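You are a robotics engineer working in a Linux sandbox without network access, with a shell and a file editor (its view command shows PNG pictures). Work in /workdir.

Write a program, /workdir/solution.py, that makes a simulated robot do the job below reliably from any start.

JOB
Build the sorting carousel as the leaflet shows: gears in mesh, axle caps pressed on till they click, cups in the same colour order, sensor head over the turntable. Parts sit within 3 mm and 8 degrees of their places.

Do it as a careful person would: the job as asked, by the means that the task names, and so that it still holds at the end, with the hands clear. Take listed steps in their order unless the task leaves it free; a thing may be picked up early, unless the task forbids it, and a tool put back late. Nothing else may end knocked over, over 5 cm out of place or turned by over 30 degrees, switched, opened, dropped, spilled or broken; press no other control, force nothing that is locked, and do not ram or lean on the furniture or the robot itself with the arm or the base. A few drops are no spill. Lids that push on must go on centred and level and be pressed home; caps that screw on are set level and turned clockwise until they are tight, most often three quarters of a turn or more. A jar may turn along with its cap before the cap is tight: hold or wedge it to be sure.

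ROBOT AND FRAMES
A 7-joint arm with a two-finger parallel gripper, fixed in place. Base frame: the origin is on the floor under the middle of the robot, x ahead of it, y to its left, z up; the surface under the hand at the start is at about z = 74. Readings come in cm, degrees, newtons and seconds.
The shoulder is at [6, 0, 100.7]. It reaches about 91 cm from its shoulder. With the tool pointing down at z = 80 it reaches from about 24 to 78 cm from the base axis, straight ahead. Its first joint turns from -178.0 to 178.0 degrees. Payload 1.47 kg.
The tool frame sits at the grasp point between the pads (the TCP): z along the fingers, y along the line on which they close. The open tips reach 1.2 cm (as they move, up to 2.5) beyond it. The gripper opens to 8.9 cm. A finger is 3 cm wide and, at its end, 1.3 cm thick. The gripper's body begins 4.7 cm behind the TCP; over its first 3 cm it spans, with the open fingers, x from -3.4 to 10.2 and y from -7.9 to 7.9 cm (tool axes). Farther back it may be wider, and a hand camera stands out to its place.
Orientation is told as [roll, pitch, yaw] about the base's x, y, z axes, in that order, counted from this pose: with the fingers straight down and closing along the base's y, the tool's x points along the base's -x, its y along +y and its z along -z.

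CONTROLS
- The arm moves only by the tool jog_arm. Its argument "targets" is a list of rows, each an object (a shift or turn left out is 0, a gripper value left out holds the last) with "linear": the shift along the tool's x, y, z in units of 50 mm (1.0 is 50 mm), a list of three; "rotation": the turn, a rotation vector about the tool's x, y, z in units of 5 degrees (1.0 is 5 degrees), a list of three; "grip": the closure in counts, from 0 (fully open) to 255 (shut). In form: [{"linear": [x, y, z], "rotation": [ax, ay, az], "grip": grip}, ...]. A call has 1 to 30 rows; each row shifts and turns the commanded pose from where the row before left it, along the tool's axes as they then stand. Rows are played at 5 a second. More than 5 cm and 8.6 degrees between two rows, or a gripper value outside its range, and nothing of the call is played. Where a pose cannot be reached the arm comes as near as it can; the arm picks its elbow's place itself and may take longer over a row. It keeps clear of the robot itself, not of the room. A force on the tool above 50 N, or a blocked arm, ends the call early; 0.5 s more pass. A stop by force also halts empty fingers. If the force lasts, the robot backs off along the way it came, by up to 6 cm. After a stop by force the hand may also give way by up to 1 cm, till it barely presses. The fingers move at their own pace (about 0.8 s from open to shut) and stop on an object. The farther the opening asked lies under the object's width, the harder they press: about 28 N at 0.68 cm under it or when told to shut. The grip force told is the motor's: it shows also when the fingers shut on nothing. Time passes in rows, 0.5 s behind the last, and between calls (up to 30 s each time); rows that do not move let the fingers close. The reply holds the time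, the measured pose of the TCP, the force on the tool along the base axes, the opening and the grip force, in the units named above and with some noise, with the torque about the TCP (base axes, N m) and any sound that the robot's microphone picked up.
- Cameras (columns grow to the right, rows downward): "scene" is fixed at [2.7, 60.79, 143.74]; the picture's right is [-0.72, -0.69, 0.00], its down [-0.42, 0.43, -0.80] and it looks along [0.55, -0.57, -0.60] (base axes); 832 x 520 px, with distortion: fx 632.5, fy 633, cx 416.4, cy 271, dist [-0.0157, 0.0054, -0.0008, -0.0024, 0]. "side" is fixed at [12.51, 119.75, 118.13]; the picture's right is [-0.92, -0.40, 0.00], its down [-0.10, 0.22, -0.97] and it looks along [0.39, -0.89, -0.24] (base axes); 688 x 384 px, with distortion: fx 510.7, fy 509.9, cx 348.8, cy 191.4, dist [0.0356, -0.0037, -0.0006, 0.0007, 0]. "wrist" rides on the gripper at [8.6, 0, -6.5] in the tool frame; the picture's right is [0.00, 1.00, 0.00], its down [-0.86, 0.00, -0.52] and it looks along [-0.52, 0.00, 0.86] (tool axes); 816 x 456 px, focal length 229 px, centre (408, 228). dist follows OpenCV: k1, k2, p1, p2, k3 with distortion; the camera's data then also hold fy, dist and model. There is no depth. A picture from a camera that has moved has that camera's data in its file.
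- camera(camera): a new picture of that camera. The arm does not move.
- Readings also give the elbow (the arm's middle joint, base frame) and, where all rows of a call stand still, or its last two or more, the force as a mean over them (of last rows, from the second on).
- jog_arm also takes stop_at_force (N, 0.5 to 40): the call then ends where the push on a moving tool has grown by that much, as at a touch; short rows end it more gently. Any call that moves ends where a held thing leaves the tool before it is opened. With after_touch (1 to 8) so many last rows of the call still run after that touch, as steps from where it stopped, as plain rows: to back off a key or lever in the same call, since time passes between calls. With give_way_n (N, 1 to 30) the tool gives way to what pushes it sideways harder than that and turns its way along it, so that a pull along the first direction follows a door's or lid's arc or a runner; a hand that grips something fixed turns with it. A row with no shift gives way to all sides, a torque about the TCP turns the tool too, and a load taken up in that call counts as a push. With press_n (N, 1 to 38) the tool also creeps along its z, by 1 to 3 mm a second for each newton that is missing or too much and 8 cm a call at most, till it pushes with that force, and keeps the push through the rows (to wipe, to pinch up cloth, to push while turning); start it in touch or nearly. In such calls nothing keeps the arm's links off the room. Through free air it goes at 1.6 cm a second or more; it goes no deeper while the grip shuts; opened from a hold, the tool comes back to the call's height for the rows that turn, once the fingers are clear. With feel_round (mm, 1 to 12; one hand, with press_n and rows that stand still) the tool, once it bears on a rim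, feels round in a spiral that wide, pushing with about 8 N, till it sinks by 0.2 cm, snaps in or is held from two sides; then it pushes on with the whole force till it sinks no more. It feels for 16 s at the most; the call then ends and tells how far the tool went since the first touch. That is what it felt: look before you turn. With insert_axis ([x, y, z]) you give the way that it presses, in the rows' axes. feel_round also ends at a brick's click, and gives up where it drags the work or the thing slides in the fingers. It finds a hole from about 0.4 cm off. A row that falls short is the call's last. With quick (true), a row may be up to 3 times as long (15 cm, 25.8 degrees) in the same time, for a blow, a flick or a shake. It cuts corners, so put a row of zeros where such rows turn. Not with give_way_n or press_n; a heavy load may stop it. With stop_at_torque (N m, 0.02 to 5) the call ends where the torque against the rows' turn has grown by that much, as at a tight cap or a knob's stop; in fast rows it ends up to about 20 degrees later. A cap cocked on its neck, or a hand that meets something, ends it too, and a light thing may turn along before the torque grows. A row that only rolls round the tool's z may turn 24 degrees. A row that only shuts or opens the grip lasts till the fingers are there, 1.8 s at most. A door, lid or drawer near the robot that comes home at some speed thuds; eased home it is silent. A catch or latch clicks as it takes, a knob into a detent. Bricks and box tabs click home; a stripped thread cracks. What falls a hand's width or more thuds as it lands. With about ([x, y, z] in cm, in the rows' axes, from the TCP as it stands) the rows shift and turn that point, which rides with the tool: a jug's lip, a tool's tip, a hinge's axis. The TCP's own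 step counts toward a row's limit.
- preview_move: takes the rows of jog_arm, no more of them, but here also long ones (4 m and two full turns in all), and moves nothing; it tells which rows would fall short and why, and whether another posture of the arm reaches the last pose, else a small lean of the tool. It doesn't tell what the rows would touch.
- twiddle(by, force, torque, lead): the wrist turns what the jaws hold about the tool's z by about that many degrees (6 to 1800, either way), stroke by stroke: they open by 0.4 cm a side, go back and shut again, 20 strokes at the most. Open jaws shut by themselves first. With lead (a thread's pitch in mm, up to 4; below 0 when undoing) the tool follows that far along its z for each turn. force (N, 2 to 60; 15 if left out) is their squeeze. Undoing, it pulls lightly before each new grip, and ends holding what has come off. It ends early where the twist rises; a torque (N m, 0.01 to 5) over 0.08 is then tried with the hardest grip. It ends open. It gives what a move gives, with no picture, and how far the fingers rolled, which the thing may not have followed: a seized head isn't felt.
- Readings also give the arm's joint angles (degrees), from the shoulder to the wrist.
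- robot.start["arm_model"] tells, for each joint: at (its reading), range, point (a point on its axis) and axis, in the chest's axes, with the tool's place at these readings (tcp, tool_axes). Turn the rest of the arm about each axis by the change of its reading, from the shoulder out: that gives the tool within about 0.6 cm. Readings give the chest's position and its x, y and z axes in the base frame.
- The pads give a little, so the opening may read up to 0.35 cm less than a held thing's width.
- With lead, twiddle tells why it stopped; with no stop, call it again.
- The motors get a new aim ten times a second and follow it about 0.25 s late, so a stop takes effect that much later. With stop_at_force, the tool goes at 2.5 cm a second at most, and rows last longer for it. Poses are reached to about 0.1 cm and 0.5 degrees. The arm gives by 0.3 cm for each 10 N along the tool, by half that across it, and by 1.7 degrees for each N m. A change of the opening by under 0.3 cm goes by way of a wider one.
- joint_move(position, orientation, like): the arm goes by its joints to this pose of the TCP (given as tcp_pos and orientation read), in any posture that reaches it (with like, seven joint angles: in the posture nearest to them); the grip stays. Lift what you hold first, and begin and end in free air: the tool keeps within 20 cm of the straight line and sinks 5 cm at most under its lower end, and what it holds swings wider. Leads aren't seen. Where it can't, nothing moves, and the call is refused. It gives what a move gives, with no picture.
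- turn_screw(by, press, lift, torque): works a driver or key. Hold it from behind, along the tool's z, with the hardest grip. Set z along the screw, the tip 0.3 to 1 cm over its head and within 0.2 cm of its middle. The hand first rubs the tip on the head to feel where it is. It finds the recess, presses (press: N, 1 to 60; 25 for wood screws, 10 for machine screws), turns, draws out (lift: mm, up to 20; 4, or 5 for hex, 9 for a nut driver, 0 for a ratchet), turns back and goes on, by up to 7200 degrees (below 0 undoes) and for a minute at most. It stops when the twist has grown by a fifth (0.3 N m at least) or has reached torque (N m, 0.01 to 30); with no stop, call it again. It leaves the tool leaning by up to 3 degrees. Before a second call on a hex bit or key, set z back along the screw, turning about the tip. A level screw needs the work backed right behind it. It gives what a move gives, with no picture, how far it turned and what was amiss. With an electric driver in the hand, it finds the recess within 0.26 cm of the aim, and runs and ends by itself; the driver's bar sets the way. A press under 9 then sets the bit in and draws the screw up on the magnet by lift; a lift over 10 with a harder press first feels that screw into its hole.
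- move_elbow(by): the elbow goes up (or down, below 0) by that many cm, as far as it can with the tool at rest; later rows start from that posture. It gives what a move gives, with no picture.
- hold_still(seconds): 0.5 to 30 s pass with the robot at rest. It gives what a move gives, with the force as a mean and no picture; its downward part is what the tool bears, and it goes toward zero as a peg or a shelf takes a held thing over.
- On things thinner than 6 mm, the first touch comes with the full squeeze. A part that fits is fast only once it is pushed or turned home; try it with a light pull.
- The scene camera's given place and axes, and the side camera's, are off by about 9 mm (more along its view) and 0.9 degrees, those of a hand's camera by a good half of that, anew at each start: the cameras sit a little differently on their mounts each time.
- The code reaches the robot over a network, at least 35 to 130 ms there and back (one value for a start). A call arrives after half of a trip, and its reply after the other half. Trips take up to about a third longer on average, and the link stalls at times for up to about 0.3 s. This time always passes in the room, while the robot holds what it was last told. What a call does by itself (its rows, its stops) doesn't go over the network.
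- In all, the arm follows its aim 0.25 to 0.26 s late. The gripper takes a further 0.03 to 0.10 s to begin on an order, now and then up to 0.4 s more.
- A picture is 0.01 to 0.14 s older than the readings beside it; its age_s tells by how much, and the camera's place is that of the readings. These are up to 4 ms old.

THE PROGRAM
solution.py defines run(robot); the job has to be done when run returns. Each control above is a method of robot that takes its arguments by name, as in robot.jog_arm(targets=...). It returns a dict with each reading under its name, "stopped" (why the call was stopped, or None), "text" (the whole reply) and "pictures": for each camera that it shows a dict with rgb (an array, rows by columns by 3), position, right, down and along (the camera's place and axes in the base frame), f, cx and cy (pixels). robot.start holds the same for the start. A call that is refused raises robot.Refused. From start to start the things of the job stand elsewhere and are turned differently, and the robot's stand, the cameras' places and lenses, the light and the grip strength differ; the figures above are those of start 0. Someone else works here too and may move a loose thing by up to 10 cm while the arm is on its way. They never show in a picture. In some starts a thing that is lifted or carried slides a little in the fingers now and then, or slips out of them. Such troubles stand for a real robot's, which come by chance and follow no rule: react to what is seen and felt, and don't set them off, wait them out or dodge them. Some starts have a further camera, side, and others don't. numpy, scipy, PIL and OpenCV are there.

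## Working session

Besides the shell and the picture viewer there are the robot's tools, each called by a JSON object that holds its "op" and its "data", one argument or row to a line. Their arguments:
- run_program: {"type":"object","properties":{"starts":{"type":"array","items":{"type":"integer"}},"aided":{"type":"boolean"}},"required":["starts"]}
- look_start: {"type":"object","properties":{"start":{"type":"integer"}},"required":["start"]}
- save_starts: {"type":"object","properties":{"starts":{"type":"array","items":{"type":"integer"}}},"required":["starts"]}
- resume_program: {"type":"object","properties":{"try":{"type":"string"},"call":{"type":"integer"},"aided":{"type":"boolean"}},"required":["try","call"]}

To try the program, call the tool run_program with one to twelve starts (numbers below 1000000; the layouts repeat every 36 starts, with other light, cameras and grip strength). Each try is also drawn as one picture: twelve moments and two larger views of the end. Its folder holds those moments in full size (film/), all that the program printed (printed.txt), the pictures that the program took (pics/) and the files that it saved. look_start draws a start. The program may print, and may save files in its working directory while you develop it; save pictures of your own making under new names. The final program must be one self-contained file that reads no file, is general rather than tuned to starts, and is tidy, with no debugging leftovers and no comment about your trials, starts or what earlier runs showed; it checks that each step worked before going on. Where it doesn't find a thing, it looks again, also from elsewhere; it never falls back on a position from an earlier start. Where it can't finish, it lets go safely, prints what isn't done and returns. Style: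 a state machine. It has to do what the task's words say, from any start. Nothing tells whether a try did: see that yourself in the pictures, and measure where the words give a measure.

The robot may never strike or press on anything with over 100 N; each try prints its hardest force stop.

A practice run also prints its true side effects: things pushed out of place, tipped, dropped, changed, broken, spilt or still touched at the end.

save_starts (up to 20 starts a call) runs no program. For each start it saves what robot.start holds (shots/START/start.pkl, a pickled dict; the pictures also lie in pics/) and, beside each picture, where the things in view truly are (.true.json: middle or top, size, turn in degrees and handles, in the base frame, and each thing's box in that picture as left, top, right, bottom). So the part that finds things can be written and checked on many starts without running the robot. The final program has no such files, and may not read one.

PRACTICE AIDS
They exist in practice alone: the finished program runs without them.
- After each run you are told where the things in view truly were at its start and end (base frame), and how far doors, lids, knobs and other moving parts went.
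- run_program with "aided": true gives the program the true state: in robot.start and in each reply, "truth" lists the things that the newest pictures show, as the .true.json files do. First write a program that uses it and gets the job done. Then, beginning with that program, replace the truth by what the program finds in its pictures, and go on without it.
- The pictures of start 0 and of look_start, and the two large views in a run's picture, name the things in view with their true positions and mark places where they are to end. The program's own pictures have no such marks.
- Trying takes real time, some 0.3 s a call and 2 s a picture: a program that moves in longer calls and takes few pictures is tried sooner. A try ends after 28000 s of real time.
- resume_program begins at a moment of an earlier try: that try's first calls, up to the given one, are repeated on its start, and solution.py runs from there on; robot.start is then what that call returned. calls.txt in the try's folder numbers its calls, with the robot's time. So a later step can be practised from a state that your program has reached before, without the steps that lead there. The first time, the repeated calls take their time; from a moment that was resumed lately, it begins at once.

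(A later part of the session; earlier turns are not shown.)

```bash
cd /workdir && cat src/70_job.py
```

```text
# ---------------------------------------------------------------- the job, as a state machine

SURVEY = ((0, -24, 20), (-28, -22, 20), (-28, -2, 30), (0, -4, 30), (30, -2, 30), (30, -22, 20))
OVER_LOOSE_PARTS = TABLE + 5.2
TROUBLES_PER_STEP = 16


class Builder:
    """Each state is a method that does one thing, checks it and returns the next state.

    find_plate > calibrate > survey, then for each step of the leaflet
    next_step > inspect > choose > approach > pick > carry > insert > (snap, align) > release > check,
    and at last finish. Trouble leads to recover > (put_down) > search > scan > examine, and from there back to
    inspect, or by rescue > pick > put_down > search if the part has fallen over. Too much trouble leads to give_up.
    A cap that pops loose leads to refasten.
    """

    def __init__(self, robot):
        self.arm = Arm(robot)
        self.guess = self.world = None
        self.step = self.part = self.grasp = self.seat = None
        self.drop, self.troubles, self.looks, self.vain_presses, self.aside = 0.0, 0, 0, 0, False
        self.failed, self.lookouts, self.suspects, self.examined, self.reviewed = [], [], [], [], []

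    # ------------------------------------------------------------ getting about

    def holding(self):
        return bool(self.grasp) and self.arm.grip == SHUT and abs(self.arm.opening + 0.1 - self.grasp.width) < 0.5

    def expect_holding(self):
        if not self.holding():
            raise Trouble('the part has left the fingers')

    def bodies(self):
        """The corners of each piece of the hand, and of what it holds, in the tool's frame."""
        if self.holding():
            return hand_bodies(self.arm.opening) + [self.grasp.tool.inverse()(self.step.kind.shape.corners)]
        return hand_bodies(min(self.arm.opening, 2.0))

    def corners(self, tool):
        return tool(np.vstack(self.bodies()))

    def at_height(self, tool, height):
        """This tool pose, raised or lowered till the lowest of the corners is at that height."""
        return tool.raised(height - self.corners(tool)[:, 2].min())

    def aloft(self, tool, height=None):
        """This tool pose, raised if need be to pass over everything, or at some other height."""
        return max(tool, self.at_height(tool, height or self.world.ceiling), key=lambda pose: pose.t[2])

    def passing_height(self, stretch, obstacles):
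        """The height at which hand and part clear the obstacles along a stretch of way, given at height 0."""
        height = OVER_LOOSE_PARTS
        for body in self.bodies():
            swept = np.vstack([pose(body) for pose in stretch])
            sides = ConvexHull(swept[:, :2]).equations
            below = (obstacles[:, :2] @ sides[:, :2].T + sides[:, 2]).max(1) < 2
            height = max(height, obstacles[below, 2].max(initial=0) + 1.3 - swept[:, 2].min())
        return min(height, self.world.ceiling)

    def lowered(self, way, obstacles):
        """A way across that rises, gently, only where it must, so that a part that slips doesn't fall far."""
        way = [self.at_height(pose, 0) for pose in way]
        obstacles = obstacles[obstacles[:, 2] > OVER_LOOSE_PARTS - 1.3]
        needs = [self.passing_height(way[max(k - 1, 0):k + 2], obstacles) for k in range(len(way))]
        along = np.cumsum([0] + [length(b.t - a.t) for a, b in zip(way, way[1:])])
        return [pose.raised(max(needs - 0.4 * abs(along - here))) for pose, here in zip(way, along)]

    def off_the_edge(self):
        """The low way that takes a held part from near the table's edge to the front of the plate."""
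        plate, low = self.world.plate, self.aloft(self.arm.aim, OVER_LOOSE_PARTS)
        corners = self.corners(low)
        lower = corners[corners[:, 2] <= max(self.world.ceiling, corners[:, 2].min() + 0.5)]
        ahead = -PLATE_SIZE[1] / 2 - 1 - plate.inverse()(lower)[:, 1].max()
        if ahead < 1:
            return []
        across = np.clip(-plate.inverse()(low.t)[0], -ahead / 2, ahead / 2)
        return glide(self.arm.aim, low) + glide(low, low.moved(plate.R @ (across, ahead, 0)))

    def regain_posture(self):
        """Takes a contorted arm high over the table's near edge, and unwinds it there."""
        arm, home = self.arm, self.world.plate((0, self.world.near_edge + 8, 30))
        arm.play(glide(arm.aim, Pose(arm.aim.R, np.r_[arm.aim.t[:2], home[2]]), 3))
        arm.play(glide(arm.aim, reaching(home, 0, 0), 3))
        with contextlib.suppress(arm.robot.Refused):
            arm.unwind(home)

    def crossing(self, origin, goal, walls):
        """A way over everything, from above one pose to above another. To gain room, the hand turns over the plate."""
        start, end = self.aloft(origin), self.aloft(goal)
        ways = [glide(start, end)]
        if room_along(ways[0], walls) < min(2.5, room_along([start, end], walls) - 0.3):
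            middle = self.world.plate((0, -5, 0))
            vias = [pointing(np.r_[middle[:2], pose.t[2]], pose.R[:, 2], twist_of(pose)) for pose in (start, end)]
            ways.append(glide(start, vias[0]) + glide(*vias) + glide(vias[1], end))
        return [start] + [self.aloft(pose) for pose in max(ways, key=lambda way: room_along(way, walls))]

    def go_along(self, way, walls, tight=False):
        """Follows a way; where it lacks room, gently and only till something is touched."""
        tight = tight or room_along(way, walls) < min(0.5, room_along(way[:1], walls) - 0.3)
        self.arm.follow(way, **({'stop_at_force': 10} if tight else {}))

    def travel(self, goal):
        """Takes the empty hand up, across and down."""
        arm, walls = self.arm, self.world.surroundings()
        if arm.contorted:
            self.regain_posture()
        start, *across = self.crossing(arm.aim, goal, walls)
        down = hoist(across[-1], goal)
        tight = down and clearance(goal, arm.asked_opening, self.world.obstacles()) < 0.3
        self.go_along(hoist(arm.aim, start) + across + down, walls, tight)

    def transport(self, goal):
        """Takes the held part away from the table's edge, up and across, and stops above the goal."""
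        way, walls = [self.arm.aim] + self.off_the_edge(), self.world.surroundings()
        start, *across = self.lowered(self.crossing(way[-1], goal, walls), np.vstack([self.world.obstacles(), walls]))
        self.go_along(way[1:] + hoist(way[-1], start) + across, walls)
        self.expect_holding()

    def let_go(self):
        """Opens the fingers a little, rises straight up and opens them wide."""
        arm = self.arm
        if self.grasp and arm.grip == SHUT:
            arm.set_opening(self.grasp.width + RELEASE_ROOM)
        arm.move(self.aloft(arm.aim), 2.5)
        arm.set_opening(WIDEST)

    def lookout(self, place, twist=0, back=5):
        """A tool pose low over a place, which leans or rises as far as the reach and the room make it.

        The farther it stands back, the more squarely the camera looks down.
        """
        planner, options = Planner(self.world), []
        for lean, rise in itertools.product((0, 15, 30, 45), (0, 6, 14)):
            tool = back_off(reaching(place, lean, twist), max(7, self.world.ceiling - place[2]) + rise)
            tool = self.aloft(tool.moved(-back * tool.R[:, 0]))
            options.append((planner.cost(tool, WIDEST) + lean / 20 + rise / 4, tool))
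        return min(options, key=first)[1]

    def three_sides(self, place):
        """Three lookouts over a place, as far apart as a clear view allows."""
        tools = [self.lookout(place, twist + self.variation / 2, 0) for twist in np.linspace(-110, 110, 9)]
        clear = [tool for tool in tools if not self.world.hides(place, (tool @ self.arm.mount).t)]
        tools = clear if len(clear) >= 3 else tools
        return tools[0], tools[len(tools) // 2], tools[-1]

    def look_from(self, tool):
        self.arm.ask_opening(WIDEST)
        self.travel(tool)
        return self.arm.look()

    @property
    def variation(self):
        """A twist of the hand that makes each new try look from another side."""
        return 35 * ((self.troubles + 1) % 3 - 1)

    def kinds_left(self):
        return list({step.kind: None for step in STEPS if step.name not in self.world.built})

    def cap_is_loose(self):
        return self.arm.caps_on < len(self.world.caps)

    def candidates(self):
        return [part for part in self.world.loose if part.kind is self.step.kind]

    # ------------------------------------------------------------ getting to know the place

    def find_plate(self):
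        """Looks for the plate in the first picture, and failing that from other places."""
        arm = self.arm
        self.guess = None if self.troubles else find_plate(arm.view_of(arm.robot.start))
        arm.unwind(arm.pose.t)
        for direction in (0, 35, -35, 70, -70):
            if not self.guess:
                arm.move(viewpoint(SHOULDER + 45 * toward(direction + 7 * self.troubles), 35, height=30))
                self.guess = find_plate(arm.look())
        if not self.guess:
            raise Trouble('the plate is not to be found')
        return self.calibrate

    def calibrate(self):
        """Measures the plate, and how the camera sits on the hand, from five sides."""
        arm, views = self.arm, []
        place = self.guess.t - (3 + self.troubles) * toward(heading(self.guess.t - SHOULDER))
        for lean, twist, height in ((30, 0, 17), (0, 130, 15), (10, 60, 19), (10, -60, 19), (0, -130, 15)):
            arm.move(viewpoint(place, lean, twist, height))
            views.append(arm.look())
        fit, mount = calibrate(views, self.guess)
        if fit.match < 0.6:
            raise Trouble('the pictures of the plate do not agree')
        arm.mount = mount
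        self.world = World(fit.pose, table_colour_around(views, fit.pose))
        for view in views:
            self.world.note(view, (), np.inf)
        return self.survey

    def survey(self):
        """Looks over the whole table."""
        for x, y, lean in SURVEY:
            self.arm.move(viewpoint(self.world.plate((x, y, 0)), lean))
            self.world.note(self.arm.look(), self.kinds_left(), np.inf)
        return self.next_step

    # ------------------------------------------------------------ one part

    def next_step(self):
        if self.cap_is_loose() and self.vain_presses < 2:
            return self.refasten
        self.step = next((step for step in STEPS if step.name not in self.world.built), None)
        self.part, self.grasp, self.troubles, self.failed = None, None, 0, []
        return self.inspect if self.step else self.finish

    def inspect(self):
        """Measures the turn of the parts that the next one has to engage."""
        world, unseen = self.world, list(self.step.mates)
        for twist in (0, 70, -70):
            view = unseen and self.look_from(self.lookout(world.built[unseen[0]].middle, twist))
            for name in tuple(unseen):
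                mate = world.built[name]
                fit = fit_turn(view, mate, world.assembly(but=mate))
                if fit.match > 0.4:
                    world.turn_built(name, wrap(fit.pose.yaw - mate.pose.yaw, mate.kind.period))
                    unseen.remove(name)
        if unseen:
            raise Trouble(f'the {unseen[0]} is not to be seen in its place')
        return self.choose

    def choose(self):
        """Chooses a part that was seen clearly. Those next to the plate go first, while there is room."""
        if not self.candidates():
            return self.search
        self.part = max(self.candidates(),
                        key=lambda part: min(part.sureness, 0.75) - self.world.off_plate(part.middle) / 200)
        self.looks, self.aside = 0, False
        return self.approach

    def plan_pick(self):
        """Chooses the grasp, with a view to the part's seat or to setting the part aside. Gives the tool's pose.

        A part is set aside first if it has fallen over, or if no one grasp both takes it and seats it.
        """
        planner, kind = Planner(self.world, self.part), self.step.kind
        plans = [] if self.aside else [planner.fetching(self.step, self.part, self.arm.aim, self.failed)]
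        if self.aside or plans[0][0] > Planner.HOPELESS:
            plans.append(planner.picking(self.part, [*grasps(kind), *waist_grasps(kind)],
                                         lambda grasp: setting(kind, grasp)[0] + Planner.HOPELESS * (not self.aside),
                                         self.arm.aim, self.failed))
            self.aside = min(plans, key=first) is plans[-1]
        cost, self.part.pose, self.grasp = min(plans, key=first)
        if cost > 7 * Planner.HOPELESS:
            raise Trouble('the part is out of reach')
        return self.part.pose @ self.grasp.tool

    def over(self, tool):
        """The pose from which to look at a part, and to go down to it."""
        return back_off(tool, max(4, OVER_LOOSE_PARTS - tool(hand_corners(2.0))[:, 2].min()))

    def approach(self):
        """Goes over the part and measures it closely."""
        arm, world = self.arm, self.world
        arm.tidy_elbow()
        tool = self.plan_pick()
        arm.ask_opening(self.grasp.width + PICK_ROOM)
        self.travel(self.over(tool))
        view = arm.look()
        masks = world.note(view, self.kinds_left())
        part = min(self.candidates(), default=None, key=lambda part: length(part.middle - self.part.middle))
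        if not part or length(part.middle - self.part.middle) > 3:
            return self.choose
        fit = fit_resting(view, part.kind, part.pose, world.assembly())
        self.part, part.pose, part.sureness = part, fit.pose, judge(view, masks, part.kind, fit)
        if part.sureness < 0.42:
            world.loose.remove(part)
            self.failed.append(tool)
            raise Trouble('the part is not clear to see')
        over, self.looks = self.over(self.plan_pick()), self.looks + 1
        elsewhere = length(over.t - arm.aim.t) > 1.5 or length(turn_between(over.R, arm.aim.R)) > 25
        if elsewhere and self.looks < 3:
            return self.approach
        if elsewhere:
            self.travel(over)
        return self.pick

    def pick(self):
        """Goes down gently, shuts the fingers and checks the width of what they hold."""
        arm, part = self.arm, self.part
        tool = part.pose @ self.grasp.tool
        self.failed.append(tool)
        arm.ask_opening(self.grasp.width + PICK_ROOM)
        arm.move(above(tool, 3.9), 1.5)
        if not arm.creep(tool, 8, 0.5):
            raise Trouble('the fingers met something')
        arm.settle(tool, 0.1)
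        arm.set_opening(0)
        if abs(arm.opening + 0.15 - self.grasp.width) > 0.35:
            raise Trouble('nothing of the right width is between the fingers')
        self.failed.pop()
        self.grasp.tool = part.pose.inverse() @ tool.moved((arm.pose.t - tool.t) @ tool.R * (1, 0, 1) @ tool.R.T)
        self.world.take(part)
        self.looks = 0
        return self.put_down if self.aside else self.carry

    def carry(self):
        """Takes the part over its seat, and looks whether it has slid in the fingers.

        The mast, seen nearly end on, is left to be felt into its socket.
        """
        arm, step, grasp = self.arm, self.step, self.grasp
        cost, self.seat, self.drop = Planner(self.world).placing(step, step.seats(self.world), grasp)
        if self.looks and cost > Planner.HOPELESS:
            raise Trouble('the part has slid too far in the fingers')
        self.transport(self.seat @ grasp.tool)
        if step.kind.name == 'mast':
            return self.insert
        view = arm.look()
        still, slid = fit_held(view, step.kind, grasp.tool.inverse(), arm.opening)
        before, now = view.tool @ grasp.tool.inverse(), slid.pose
        shift = now(step.kind.shape.middle) - before(step.kind.shape.middle)
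        across, swing = length(np.cross(shift, unit(now.t - view.camera.t))), length(turn_between(before.R, now.R))
        if slid.match < max(still.match + 0.12, 0.45) or across < 0.15 and swing < 4 or self.looks == 3:
            return self.insert
        grasp.tool = now.inverse() @ view.tool
        self.looks += 1
        return self.carry

    def gap(self):
        """How far the held part is above its seat."""
        return (self.arm.pose @ self.grasp.tool.inverse()).t[2] - self.seat.t[2]

    def insert(self):
        """Lowers the part gently onto its seat, and feels for the way where it catches."""
        arm, step = self.arm, self.step
        tool = self.seat @ self.grasp.tool
        home = self.drop + (0.35 if step.kind.name == 'cap' else 0.2)
        arm.move(tool.raised(step.entry + 0.45), 1.5)
        arm.settle(tool.raised(step.entry + 0.45))
        for force in (7, 11):
            if self.gap() > home and self.holding():
                arm.creep(arm.aim.raised(self.drop - 0.2 - self.gap()), force)
        for _ in range(3):
            if self.gap() > home + 0.2 and self.holding():
                arm.feel_in()
        self.expect_holding()
        if self.gap() > home + 0.2 or length((arm.pose.t - tool.t)[:2]) > 0.6 and 'turntable' not in step.mates:
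            raise Trouble('the part does not go home')
        if step.kind.name == 'cap':
            return self.snap
        return self.align if step.mates and not step.kind.pitch else self.release

    def snap(self):
        """Presses a cap on, a little harder each time, till it is heard to snap."""
        arm = self.arm
        for _ in range(12):
            if 'snap' not in arm.heard and arm.force[2] < 28 and self.gap() > -0.4 and self.holding():
                arm.play([arm.aim.raised(-0.1 * k) for k in (1, 2, 2)])
        snapped = 'snap' in arm.heard
        arm.ease()
        if not snapped:
            raise Trouble('the cap did not snap on')
        return self.release

    def align(self):
        """Turns the part just set in, and with it the one that it sits on, to stand as in the leaflet."""
        arm, world, (mate,) = self.arm, self.world, self.step.mates
        axle = world.built[mate].pose.t

        def off_square(pose):
            yaw = heading(pose.t - axle) - 45 if mate == 'turntable' else pose.yaw
            return wrap(world.plate.yaw - yaw, 90)

        angle = off_square(arm.pose @ self.grasp.tool.inverse())
        if abs(angle) > 2.5:
            arm.ease()
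            arm.play([arm.aim.turned((0, 0, part), axle) for part in np.linspace(0, angle, 12)], stop_at_torque=0.5)
        angle = off_square(self.seat) - off_square(arm.pose @ self.grasp.tool.inverse())
        self.seat = self.seat.turned((0, 0, angle), axle)
        world.turn_built(mate, angle)
        return self.release

    def release(self):
        self.world.built[self.step.name] = Part(self.step.kind, self.seat)
        self.let_go()
        return self.check

    def check(self):
        """Looks, if need be from several sides, whether the part sits on its seat."""
        step, world = self.step, self.world
        placed = world.built[step.name]
        for twist in (None, 0, 70, -70):
            view = self.arm.look() if twist is None else self.look_from(self.lookout(placed.middle, twist))
            seated, *raised = [fit_seated(view, step, self.seat, height, world.assembly(but=placed))
                               for height in (0, 0.5, 1.0)]
            high = max(raised, key=lambda fit: fit.match)
            if high.match > max(seated.match + 0.25, 0.6) and high.pose.t[2] > self.seat.t[2] + 0.4:
                break
            if seated.match > 0.45 or step.kind.name == 'cap':
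                placed.pose = self.seat @ standing(0, 0, 0, seated.numbers[5])
                return self.next_step
        del world.built[step.name]
        raise Trouble('the part is not to be seen on its seat')

    def finish(self):
        """Takes the hand well clear and looks once more at the cups and the sensor head, which no cap holds."""
        world = self.world
        view = self.look_from(viewpoint(world.plate((0, -12, 0)), 25, height=20))
        for step in (step for step in STEPS if step.name.endswith(('cup', 'head'))):
            placed = world.built[step.name]
            fit = fit_seated(view, step, placed.pose, 0, world.assembly(but=placed))
            if fit.match < 0.4 and step.name not in self.reviewed:
                self.reviewed.append(step.name)
                self.step, self.seat = step, placed.pose
                return self.check
        print('Not done: a cap is loose.' if self.cap_is_loose() else 'The carousel is built.')

    # ------------------------------------------------------------ when something goes wrong

    def advance(self, state):
        """Runs one state and returns the next."""
        try:
            return state()
        except (Trouble, self.arm.robot.Refused) as trouble:
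            print(f'{self.step.name if self.step else "getting ready"}: {trouble}')
            self.troubles += 1
            return self.recover if self.troubles < TROUBLES_PER_STEP else self.give_up

    def recover(self):
        """Frees the hand, and goes on from what is known."""
        if not self.world:
            return self.find_plate
        if self.holding():
            if self.arm.contorted:
                self.regain_posture()
            return self.put_down
        self.let_go()
        if not self.step:
            return self.finish if self.world.built else self.survey
        if self.step.name in self.world.built:
            return self.check
        return self.inspect if not self.part and self.candidates() else self.search

    def put_down(self):
        """Sets the part on a free spot, to take it anew."""
        tool = Planner(self.world).parking(self.step, self.grasp)
        self.transport(tool)
        self.arm.move(tool.raised(3), 2.5)
        self.arm.creep(tool.raised(-0.05), 4, 0.5)
        self.let_go()
        self.troubles += 1
        return self.search if self.troubles < TROUBLES_PER_STEP else self.give_up

    def search(self):
        """Lists where to look for the part: below the hand, where it last lay, and all over, each time differently."""
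        world, twist = self.world, self.variation
        places = [self.arm.pose.t]
        if self.part:
            world.take(self.part)
            places.append(self.part.middle)
        self.lookouts = [self.lookout(np.r_[place[:2], TABLE], twist) for place in places]
        shift = 6 * toward(140 * self.troubles + 180)
        self.lookouts += [viewpoint(world.plate((x, y, 0) + shift), lean, twist, 15) for x, y, lean in SURVEY]
        self.grasp, self.suspects, self.examined = None, [], []
        return self.scan

    def scan(self):
        """Goes on looking till something is likely to be the part. What is less likely is examined at the end."""
        self.suspects = [(score, place) for score, place in self.suspects
                         if all(length(place - old) > 2 for old in self.examined) and len(self.examined) < 6]
        if any(score > 0.7 or not self.lookouts for score, _ in self.suspects):
            return self.examine
        if self.lookouts:
            self.suspects += self.world.suspects(self.look_from(self.lookouts.pop(0)), self.step.kind)
            return self.scan
        if self.candidates():
            return self.inspect
        raise Trouble('the part is not to be found')

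    def examine(self):
        """Measures from three sides whether the part is at a suspected place, and how it lies there.

        It is rescued if it has fallen over or onto something, or if it could not be taken where it lies.
        """
        world, kind, (_, place) = self.world, self.step.kind, max(self.suspects, key=first)
        self.examined.append(place)
        part = world.measure([self.look_from(tool) for tool in self.three_sides(place)], kind, place)
        if part.sureness < 0.4:
            return self.scan
        seat = min(self.step.seats(world), key=lambda seat: length(turn_between(seat.R, part.pose.R)))
        if length(seat.t - part.pose.t) < 0.3 and length(turn_between(seat.R, part.pose.R)) < 20 and kind.name != 'cap':
            world.built[self.step.name] = Part(kind, seat)
            return self.next_step
        settled = kind.settled(part.pose)
        fallen = kind.askew(part.pose.R) > 10 or part.middle[2] > settled(kind.shape.middle)[2] + 0.25
        self.part, self.aside = part, fallen or any(length((tool.t - part.middle)[:2]) < 2 for tool in self.failed)
        if self.aside:
            return self.rescue
        part.pose = settled
        world.loose.append(part)
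        return self.inspect

    def rescue(self):
        """Goes over a part just measured, to take it to a free spot."""
        tool = self.plan_pick()
        self.arm.ask_opening(self.grasp.width + PICK_ROOM)
        self.travel(above(tool, 5))
        return self.pick

    def refasten(self):
        """Presses with shut fingers on each cap that they can get at, till the loose one snaps on or is missed."""
        arm, world, self.grasp = self.arm, self.world, None
        for name in reversed(world.caps):
            planner, top = Planner(world, world.built[name]), world.built[name].pose((0, 0, CAP.corners[:, 2].max()))
            tools = [reaching(top, 0, twist).raised(tip_reach(0)) for twist in sorted(range(-120, 121, 15), key=abs)]
            tool = min(tools, key=lambda tool: planner.cost(tool, 0))
            if self.cap_is_loose() and planner.cost(tool, 0) < Planner.HOPELESS:
                arm.ask_opening(0)
                self.travel(tool.raised(1.5))
                arm.settle(tool.raised(1.5))
                arm.creep(tool.raised(-1.2), 14, 0.15)
                if arm.pose.t[2] < tool.t[2] - 0.35:
                    del world.built[name]
                self.let_go()
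        self.vain_presses += self.cap_is_loose()
        return self.next_step

    def give_up(self):
        """Sets down what is held, takes the hand clear and tells what is not done."""
        for action in (self.put_down,) * self.holding() + (self.let_go,) * bool(self.world):
            try:
                action()
            except (Trouble, self.arm.robot.Refused) as trouble:
                print(f'while giving up: {trouble}')
        built = self.world.built if self.world else ()
        print('Not done:', ', '.join(step.name for step in STEPS if step.name not in built) or 'the last look')


def run(robot):
    builder = Builder(robot)
    state = builder.find_plate
    while state:
        state = builder.advance(state)
```

```bash
cd /workdir && cat src/20_kit.py src/60_plan.py
```

```text
# ---------------------------------------------------------------- the kit

MODULE = 0.25
BORE = 0.42
PLATE_SIZE = (28.22, 14.94)
PLATE_TOP = 1.0
# Plate frame: x from the mast's socket toward the crank, y away from the lettering.
AXLES = {'large gear': (-3.53, 0.0, 9.3), 'medium gear': (2.67, -2.03, 4.4),
         'small gear': (6.02, 1.0, 4.4), 'pinion': (9.34, -0.78, 7.39)}
SOCKET = (-12.13, 0.0)
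SOCKET_TOP = 3.0
MAST_LENGTH = 10.2
TEETH = {'large gear': 32, 'medium gear': 20, 'small gear': 16, 'pinion': 14}
SEATS = [4.3 * toward(45 + 90 * k)[:2] for k in range(4)]


def gear_outline(teeth):
    pitch = MODULE * teeth / 2
    flank = np.array([(pitch - 0.31, 0.15), (pitch, 0.13), (pitch + 0.18, 0.05)])
    tooth = level(np.vstack([flank * (1, -1), flank[::-1]]), 0)
    return np.vstack([standing(0, 0, 0, 360 * k / teeth)(tooth)[:, :2] for k in range(teeth)])


def gear_shape(name, hub=False):
    teeth = TEETH[name]
    disc, fringe = (prism(circle(MODULE * teeth / 2 + more), 0, 1) for more in (-0.31, 0.05))
    bodies = [(SQUARE_BLOCK, 0), (prism(circle(1.25), 1, 2.8), 0)] if hub else []
    rims = [(level(gear_outline(teeth), 1), 0), (level(circle(BORE), 3.8 if hub else 1), -1),
            (underside(gear_outline(teeth)), 0), (underside(circle(BORE)), -1)]
    return Shape(bodies, rims, [disc], 0.08, fringes=[fringe])


def cap_corners():
    profile = [(0.88, 0), (0.88, 1.33), (0.76, 1.46), (0.5, 1.54), (0.1, 1.58)]
    return np.vstack([level(circle(r), z) for r, z in profile])


def plate_shape():
    screws = list(itertools.product((-12.99, 12.99), (-6.4, 6.4)))
    rims = [(level(rectangle(side, side, SOCKET), SOCKET_TOP), shade) for side, shade in ((2.56, 1), (1.45, -1))]
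    rims += [(level(circle(r, at), PLATE_TOP + 0.3), shade) for at in screws for r, shade in ((0.41, 1), (0.2, -1))]
    cores = [prism(rectangle(2.56, 2.56, SOCKET), PLATE_TOP, SOCKET_TOP)]
    cores += [prism(circle(0.4, (x, y), 12), PLATE_TOP, top, 0.1) for x, y, top in AXLES.values()]
    return Shape([(SLAB, -1)], rims, cores, 0.25)


def cup_shape():
    wall = circle(1.97, count=48)
    return Shape([(prism(wall, 0, 2.38, 0.04), 0)], [(level(circle(1.76, count=48), 2.38), -1), (underside(wall), 0)])


class Kind:
    """A kind of part.

    period: the turn after which it looks the same (0: round); pitch: that of its teeth;
    hold: how far above its foot the fingertips belong;
    grips: (direction of the camera, width, place between the fingers) in its own frame;
    waist: the height of its widest section; girths: the grips there, for when it has fallen over;
    rests: the tilts at which it lies ready on the table.
    """

    def __init__(self, name, shape, colour, period, hold, grips, waist, rests=(0,)):
        self.name, self.shape, self.colour, self.period = name, shape, colour, period
        self.hold, self.grips, self.waist, self.rests = hold, grips, waist, rests
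        self.pitch = 360 / TEETH[name] if name in TEETH else None
        self.girths = [] if name == 'turntable' else grips
        if self.pitch:
            self.girths = all_round(MODULE * TEETH[name] + 0.4, self.pitch, self.pitch / 2)

    def ready(self, place, yaw=0.0):
        """The pose of the part as it lies ready on the table, with its middle over a place."""
        R = turn((0, 0, yaw)) @ turn((0, self.rests[0], 0))
        return Pose(R, (*(place - R @ self.shape.middle)[:2], TABLE - (self.shape.corners @ R[2]).min()))

    def settled(self, pose):
        """The pose in which a part that is nearly the right way up lies on the table."""
        return self.ready(pose(self.shape.middle), heading(pose.R[:, 2 if self.rests[0] else 0]))

    def askew(self, R):
        """The angle by which this attitude is off the way the part lies ready."""
        tilt = np.degrees(np.arccos(np.clip(R[2, 2], -1, 1)))
        return min(abs(tilt - rest) for rest in self.rests)


def all_round(width, step=15.0, start=0.0):
    return [(angle, width, (0, 0)) for angle in np.arange(start, 360, step)]


def across_and_along(width, span, across_at, along_at):
    return ([(angle, width, (across_at, 0)) for angle in (0, 180)]
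            + [(angle, span, (along_at, 0)) for angle in (90, 270)])


SQUARE_BLOCK = prism(rectangle(1.6, 1.6), 2.8, 3.8, 0.1)
SQUARE = Shape([(SQUARE_BLOCK, 0)], [(level(rectangle(side, side), z), 0) for side, z in ((1.6, 3.7), (1.4, 3.8))],
               spacing=0.05)
SLAB = prism(rectangle(*PLATE_SIZE, corner=0.76), 0, PLATE_TOP, 0.05)
PLATE, PLATE_OUTLINE = plate_shape(), Shape([(SLAB, -1)], spacing=0.5)
BUSH = Shape([(prism(circle(0.885), 0, 1.38), 0)], [(level(circle(0.43), 1.28), 0)], spacing=0.06)
CAP = Shape([(cap_corners(), -1)], [(underside(circle(0.47)), -1)], spacing=0.06, facing=0.2)
TURNTABLE = Shape([(prism(circle(6.69, count=64), 0, 0.45), 0)],
                  [(level(circle(1.39), 3), 1), (level(circle(BORE), 3), -1)]
                  + [(level(circle(r, at), 1.05), shade) for at in SEATS for r, shade in ((2.05, -1), (2.34, 1))],
                  [prism(circle(1.39), 0.45, 3)], 0.2)
CRANK = Shape([(prism(rectangle(5.08, 2.59, (1.24, 0), 0.64), 0, 1, 0.05), 0),
               (prism(circle(0.75, (2.79, 0)), 1, 3.58, 0.2), 0)], [(level(rectangle(1.66, 1.66), 1), 0)])
MAST_FACE = np.array([(0.7, -0.68, 0.08), (0.7, 0.68, 0.08), (0.7, 0.68, 10.12), (0.7, -0.68, 10.12)])
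MAST = Shape([], [(standing(0, 0, 0, yaw)(MAST_FACE), 0) for yaw in range(0, 360, 90)],
             [prism(rectangle(1.4, 1.4), 0, MAST_LENGTH)], facing=0.55)
HEAD = Shape([(prism(rectangle(6.78, 2.38, (2.2, 0), 0.1), 0, 2.4, 0.08), 0)],
             [(level(circle(0.815, (4.29, 0)), 2.42), -1), (underside(rectangle(1.42, 1.42)), -1)])
CUP_COLOURS = {'red': 'red', 'green': 'green', 'blue': 'blue', 'yellow': 'gold'}
KINDS = {kind.name: kind for kind in [
    Kind('bush', BUSH, 'gold', 0, 0.2, all_round(1.77), 0.69, (0, 180)),
    Kind('cap', CAP, 'dark', 0, 0.25, all_round(1.76), 0.7),
    Kind('large gear', gear_shape('large gear', hub=True), 'green', 90, 1.3, all_round(2.5), 0.5),
    Kind('medium gear', gear_shape('medium gear'), 'orange', 18, 0.12, all_round(5.45, 18, 9), 0.5, (0, 180)),
    Kind('small gear', gear_shape('small gear'), 'purple', 22.5, 0.12, all_round(4.43, 22.5, 11.25), 0.5, (0, 180)),
    Kind('pinion', gear_shape('pinion', hub=True), 'pale', 180, 1.3, all_round(2.5), 0.5),
    Kind('turntable', TURNTABLE, 'pale', 90, 1.4, all_round(2.78), 0.22),
    Kind('crank', CRANK, 'dark', 360, 0.15, across_and_along(2.59, 5.08, 0.5, 1.24), 0.5),
    Kind('mast', MAST, 'pale', 90, 6.0, all_round(1.4, 90), 5.1, (90,)),
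    Kind('sensor head', HEAD, 'teal', 360, 0.7, across_and_along(2.38, 6.78, 0.8, 2.2), 1.2),
    *[Kind(f'{name} cup', cup_shape(), colour, 0, 1.0, all_round(3.95), 1.19) for name, colour in CUP_COLOURS.items()],
]}


# ---------------------------------------------------------------- the leaflet's steps

GEAR_LEVEL = 2.4
SQUARE_LEVEL = 5.28
CAP_DEPTH = 0.9
TURNTABLE_FLOOR = 0.45
HEAD_DEPTH = 1.85


class Step:
    """A part to be put in its place.

    seats(world): the poses that are right for it; entry: how far above them it meets its guide;
    slack: how far above them it may be let go, to slide down its axle by itself;
    mates: the parts on whose turn the seats depend; play: how far it can shift on its seat;
    droop: the angles by which it may hang down there under its own weight.
    """

    def __init__(self, name, kind, seats, entry, slack=0.0, mates=(), play=0.03, droop=(0,)):
        self.name, self.kind, self.seats, self.entry = name, KINDS[kind], seats, entry
        self.slack, self.mates, self.play, self.droop = slack, mates, play, droop


def on_plate(at, z, yaws):
    return lambda world: [world.plate @ standing(at[0], at[1], z, yaw) for yaw in yaws]


def in_mesh(name, driver):
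    """The seats at which a gear's teeth stand in the gaps of its driver.

    The pinion's square is to stand square to the plate when the large gear's does.
    """
    def seats(world):
        line = heading(np.subtract(AXLES[name], AXLES[driver]))
        pitch = KINDS[name].pitch
        phase = (line + world.plate.yaw - world.built[driver].pose.yaw) / KINDS[driver].pitch
        yaws = line + 180 + (phase - 0.5 + np.arange(TEETH[name])) * pitch
        if name == 'pinion':
            yaws = yaws[abs(wrap(yaws - world.off_square('large gear') * TEETH['large gear'] / TEETH[name], 90)) < 7]
        return on_plate(AXLES[name], GEAR_LEVEL, yaws)(world)
    return seats


def on_square(gear, only_toward=None):
    """The seats on a gear's square; only the one that points nearest to a plate direction, if given."""
    def seats(world):
        yaws = world.built[gear].pose.yaw - world.plate.yaw + np.arange(0, 360, 90)
        if only_toward is not None:
            yaws = [min(yaws, key=lambda yaw: abs(wrap(yaw - only_toward)))]
        return on_plate(AXLES[gear], SQUARE_LEVEL, yaws)(world)
    return seats


def on_turntable(number):
    def seats(world):
        turntable = world.built['turntable'].pose
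        turntable = standing(*turntable.t, world.plate.yaw - world.off_square('turntable'))
        return [turntable @ standing(*SEATS[number], TURNTABLE_FLOOR, yaw) for yaw in ANY_YAW]
    return seats


def on_axle(name, kind, axle, z, seats, **more):
    return Step(name, kind, seats, AXLES[axle][2] - z, **more)


def bush_step(axle):
    seats = on_plate(AXLES[axle], PLATE_TOP, ANY_YAW)
    return on_axle(f'bush for the {axle}', 'bush', axle, PLATE_TOP, seats, slack=2.0)


def gear_step(name, *mates):
    seats = in_mesh(name, mates[0]) if mates else on_plate(AXLES[name], GEAR_LEVEL, range(0, 360, 90))
    return on_axle(name, name, name, GEAR_LEVEL, seats, slack=0.75, mates=mates)


def cap_step(axle):
    z = AXLES[axle][2] - CAP_DEPTH
    return on_axle(f'cap for the {axle}', 'cap', axle, z, on_plate(AXLES[axle], z, ANY_YAW))


ANY_YAW = range(0, 360, 15)
STEPS = [
    *[bush_step(axle) for axle in AXLES],
    gear_step('large gear'), gear_step('medium gear', 'large gear'),
    gear_step('small gear', 'medium gear'), gear_step('pinion', 'small gear', 'large gear'),
    cap_step('medium gear'), cap_step('small gear'),
    on_axle('turntable', 'turntable', 'large gear', SQUARE_LEVEL, on_square('large gear'), mates=['large gear']),
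    on_axle('crank', 'crank', 'pinion', SQUARE_LEVEL, on_square('pinion', only_toward=-90),
            mates=['pinion'], play=0.1, droop=(0, 5, 10, 15)),
    cap_step('large gear'), cap_step('pinion'),
    *[Step(f'{colour} cup', f'{colour} cup', on_turntable(k), 0.6, mates=['turntable'], play=0.12)
      for k, colour in enumerate(CUP_COLOURS)],
    Step('mast', 'mast', on_plate(SOCKET, PLATE_TOP, range(0, 360, 90)), SOCKET_TOP - PLATE_TOP),
    Step('sensor head', 'sensor head', on_plate(SOCKET, PLATE_TOP + MAST_LENGTH - HEAD_DEPTH, [0]), HEAD_DEPTH,
         play=0.15, droop=(0, 4)),
]


# ---------------------------------------------------------------- choosing a grasp

PICK_ROOM, RELEASE_ROOM = 1.4, 0.7


class Grasp:
    """The tool's pose in a part's own frame, and the part's width between the fingers."""

    def __init__(self, tool, width, cost):
        self.tool, self.width, self.cost = tool, width, cost


def grasps(kind):
    """The ways to hold a part that lies ready. The mast is taken at a slant, so that the hand can stand it up.

    The pads' lower corners are behind the part's middle, by less the more the hand leans.
    """
    for side, width, at in kind.grips:
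        if kind.name == 'mast':
            ways = [(lean, width / 2 - 0.2, higher, abs(lean + 45) / 50 + higher / 3)
                    for lean in (-30, -35, -45, -55) for higher in (0, 1.5, 2.3)]
        else:
            ways = [(0, 1.5 + off, 0, off ** 2) for off in (0, -0.65, 0.65, -0.95, 0.95)]
            ways += [(lean, 0.25 / np.tan(np.radians(lean)), 0, lean / 25 + (lean / 25) ** 2)
                     for lean in (10, 17, 24, 30, 36, 43)]
        for lean, behind, higher, cost in ways:
            R, corner = leaning(side, lean), np.array([*at, kind.hold + higher]) - behind * toward(side)
            yield Grasp(Pose(R, corner - R @ (-1.5, 0, tip_reach(width))), width, cost + width / 20)


def waist_grasps(kind):
    """The ways to take a part that lies anyhow, from any direction and with any spot of the pads.

    It is taken across its waist, or, if it is round, also by its two ends.
    """
    pinches = [(Pose(turn((0, 0, side)), (*at, kind.waist)), width) for side, width, at in kind.girths]
    if not kind.period:
        pinches.append((Pose(turn((90, 0, 0)), kind.shape.middle), 2 * kind.shape.middle[2]))
    for (pinch, width), lean in itertools.product(pinches, range(0, 360, 12)):
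        for off, depth in itertools.product((0, -0.5, 0.5, -0.9, 0.9), (0.3, 0.6, 1.1)):
            tool = pinch @ Pose(leaning(0, lean)) @ Pose(t=(-off, 0, depth - tip_reach(width)))
            yield Grasp(tool, width, off ** 2 + 0.3 / depth + width / 20)


def setting(kind, grasp):
    """The best (cost, lean, height of the tool) for setting a part on the table, the right way up or nearer to it."""
    hand, options = hand_corners(grasp.width), []
    for lean in (-26, -18, -10, 0, 10, 17, 24, 30, 36, 45, 52, 58):
        tool = Pose(leaning(0, lean))
        part = tool @ grasp.tool.inverse()
        foot = part(kind.shape.corners)[:, 2].min()
        lowest = min(foot, tool(hand)[:, 2].min() - 0.1)
        options.append((kind.askew(part.R) / 15 + 2 * (foot - lowest), lean, -lowest))
    return min(options)


class Planner:
    """Weighs tool poses by reach and by the room around the hand. From HOPELESS on, a pose won't do."""

    HOPELESS = 10

    def __init__(self, world, but=None):
        self.world, self.known = world, {}
        self.obstacles, self.surroundings = world.obstacles(but), world.surroundings()

    def cost(self, tool, opening):
        key = (*tool.t.round(2), *tool.R.round(2).ravel(), opening)
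            cost = max(strain(tool), strain(tool.raised(5)))
            if cost < 40:
                cost += 3 * penalty(-room_for(tool, opening, self.obstacles), -0.8, -0.15)
                cost += 0.5 * penalty(-clearance(tool, opening, self.surroundings), -4, -0.5)
            self.known[key] = cost

    def placing(self, step, seats, grasp):
        """The best (cost, seat, height above it to let go at) for a part in this grasp."""
        drops = [drop for drop in (0, 0.4, 0.75, 1.3, 2.0) if drop <= step.slack]
        best = (np.inf, None, 0)
        for drop in drops:
            for seat in seats if 1.5 * drop < best[0] else ():
                cost = 1.5 * drop + self.cost(seat.raised(drop) @ grasp.tool, grasp.width + RELEASE_ROOM)
                if cost < best[0]:
                    best = (cost, seat, drop)
        return best

    def parking(self, step, grasp):
        """The tool's pose for setting a part down on a free spot of the table, from which it can go to its seat."""
        kind = step.kind
        _, lean, height = setting(kind, grasp)
        spots, room = self.world.free_spots()
        room -= length(kind.shape.corners - kind.shape.middle).max()

        def at_spot(k, twist):
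            R = leaning(heading(spots[k] - SHOULDER) + twist, lean)
            tool = Pose(R, spots[k] - R @ grasp.tool.inverse()(kind.shape.middle) * (1, 1, 0) + height * UP)
            cost = self.cost(tool, grasp.width + RELEASE_ROOM) + 2 * penalty(-room[k], -7, -1) + abs(twist) / 100
            return cost + self.world.off_plate(spots[k]) / 50, tool

        options = sorted((min((at_spot(k, twist) for k in np.argsort(-room)[:60]), key=first)
                          for twist in (0, -30, 30, -60, 60)), key=first)
        for cost, tool in options:
            parked = Part(kind, kind.settled(tool @ grasp.tool.inverse()))
            if cost < self.HOPELESS and self.fetching(step, parked, tool)[0] < self.HOPELESS:
                return tool
        return options[0][1]

    def fetching(self, step, part, now, failed=()):
        """The best way to take a part that lies ready and to seat it."""
        seats = step.seats(self.world)
        return self.picking(part, grasps(part.kind), lambda grasp: self.placing(step, seats, grasp)[0], now, failed)

    def picking(self, part, ways, onward, now, failed):
        """The best (cost, pose of the part, grasp) of the ways to take a part, unlike the tool poses that failed.

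        onward(grasp) is the cost of what is to be done with the part.
        """
        options = []
        for pose, grasp in itertools.product(same_poses(part), ways):
            tool = pose @ grasp.tool
            slant = abs(tool.R[2, 1])
            if slant < 0.4 and tool.R[2, 2] < -0.48 and tool(hand_corners(grasp.width))[:, 2].min() > TABLE + 0.08:
                cost = grasp.cost + 5 * slant + abs(twist_of(tool) - twist_of(now)) / 400
                cost += 2 * sum(length(tool.t - old.t) < 2 and abs(tool.R[:, 1] @ old.R[:, 1]) > 0.85 for old in failed)
                options.append((cost, pose, grasp))
        best = (np.inf, part.pose, None)
        for cost, pose, grasp in sorted(options, key=first):
            tool, opening = pose @ grasp.tool, min(grasp.width + PICK_ROOM, WIDEST)
            if cost < best[0]:
                cost += self.cost(tool, opening)
            if cost < best[0]:
                cost += 0.3 * self.cost(back_off(tool, 5), opening) + onward(grasp)
            if cost < best[0] and abs(tool.R[2, 1]) > 0.05:
                cost += max(self.cost(above(tool, rise), opening) for rise in (2, 5))
            if cost < best[0]:
                best = (cost, pose, grasp)
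        return best


def same_poses(part):
    """The part's pose and, for one that is the same at both ends, its pose end for end."""
    if part.kind.name != 'mast':
        return [part.pose]
    return [part.pose, part.pose.turned((0, 0, 180), part.middle)]
```

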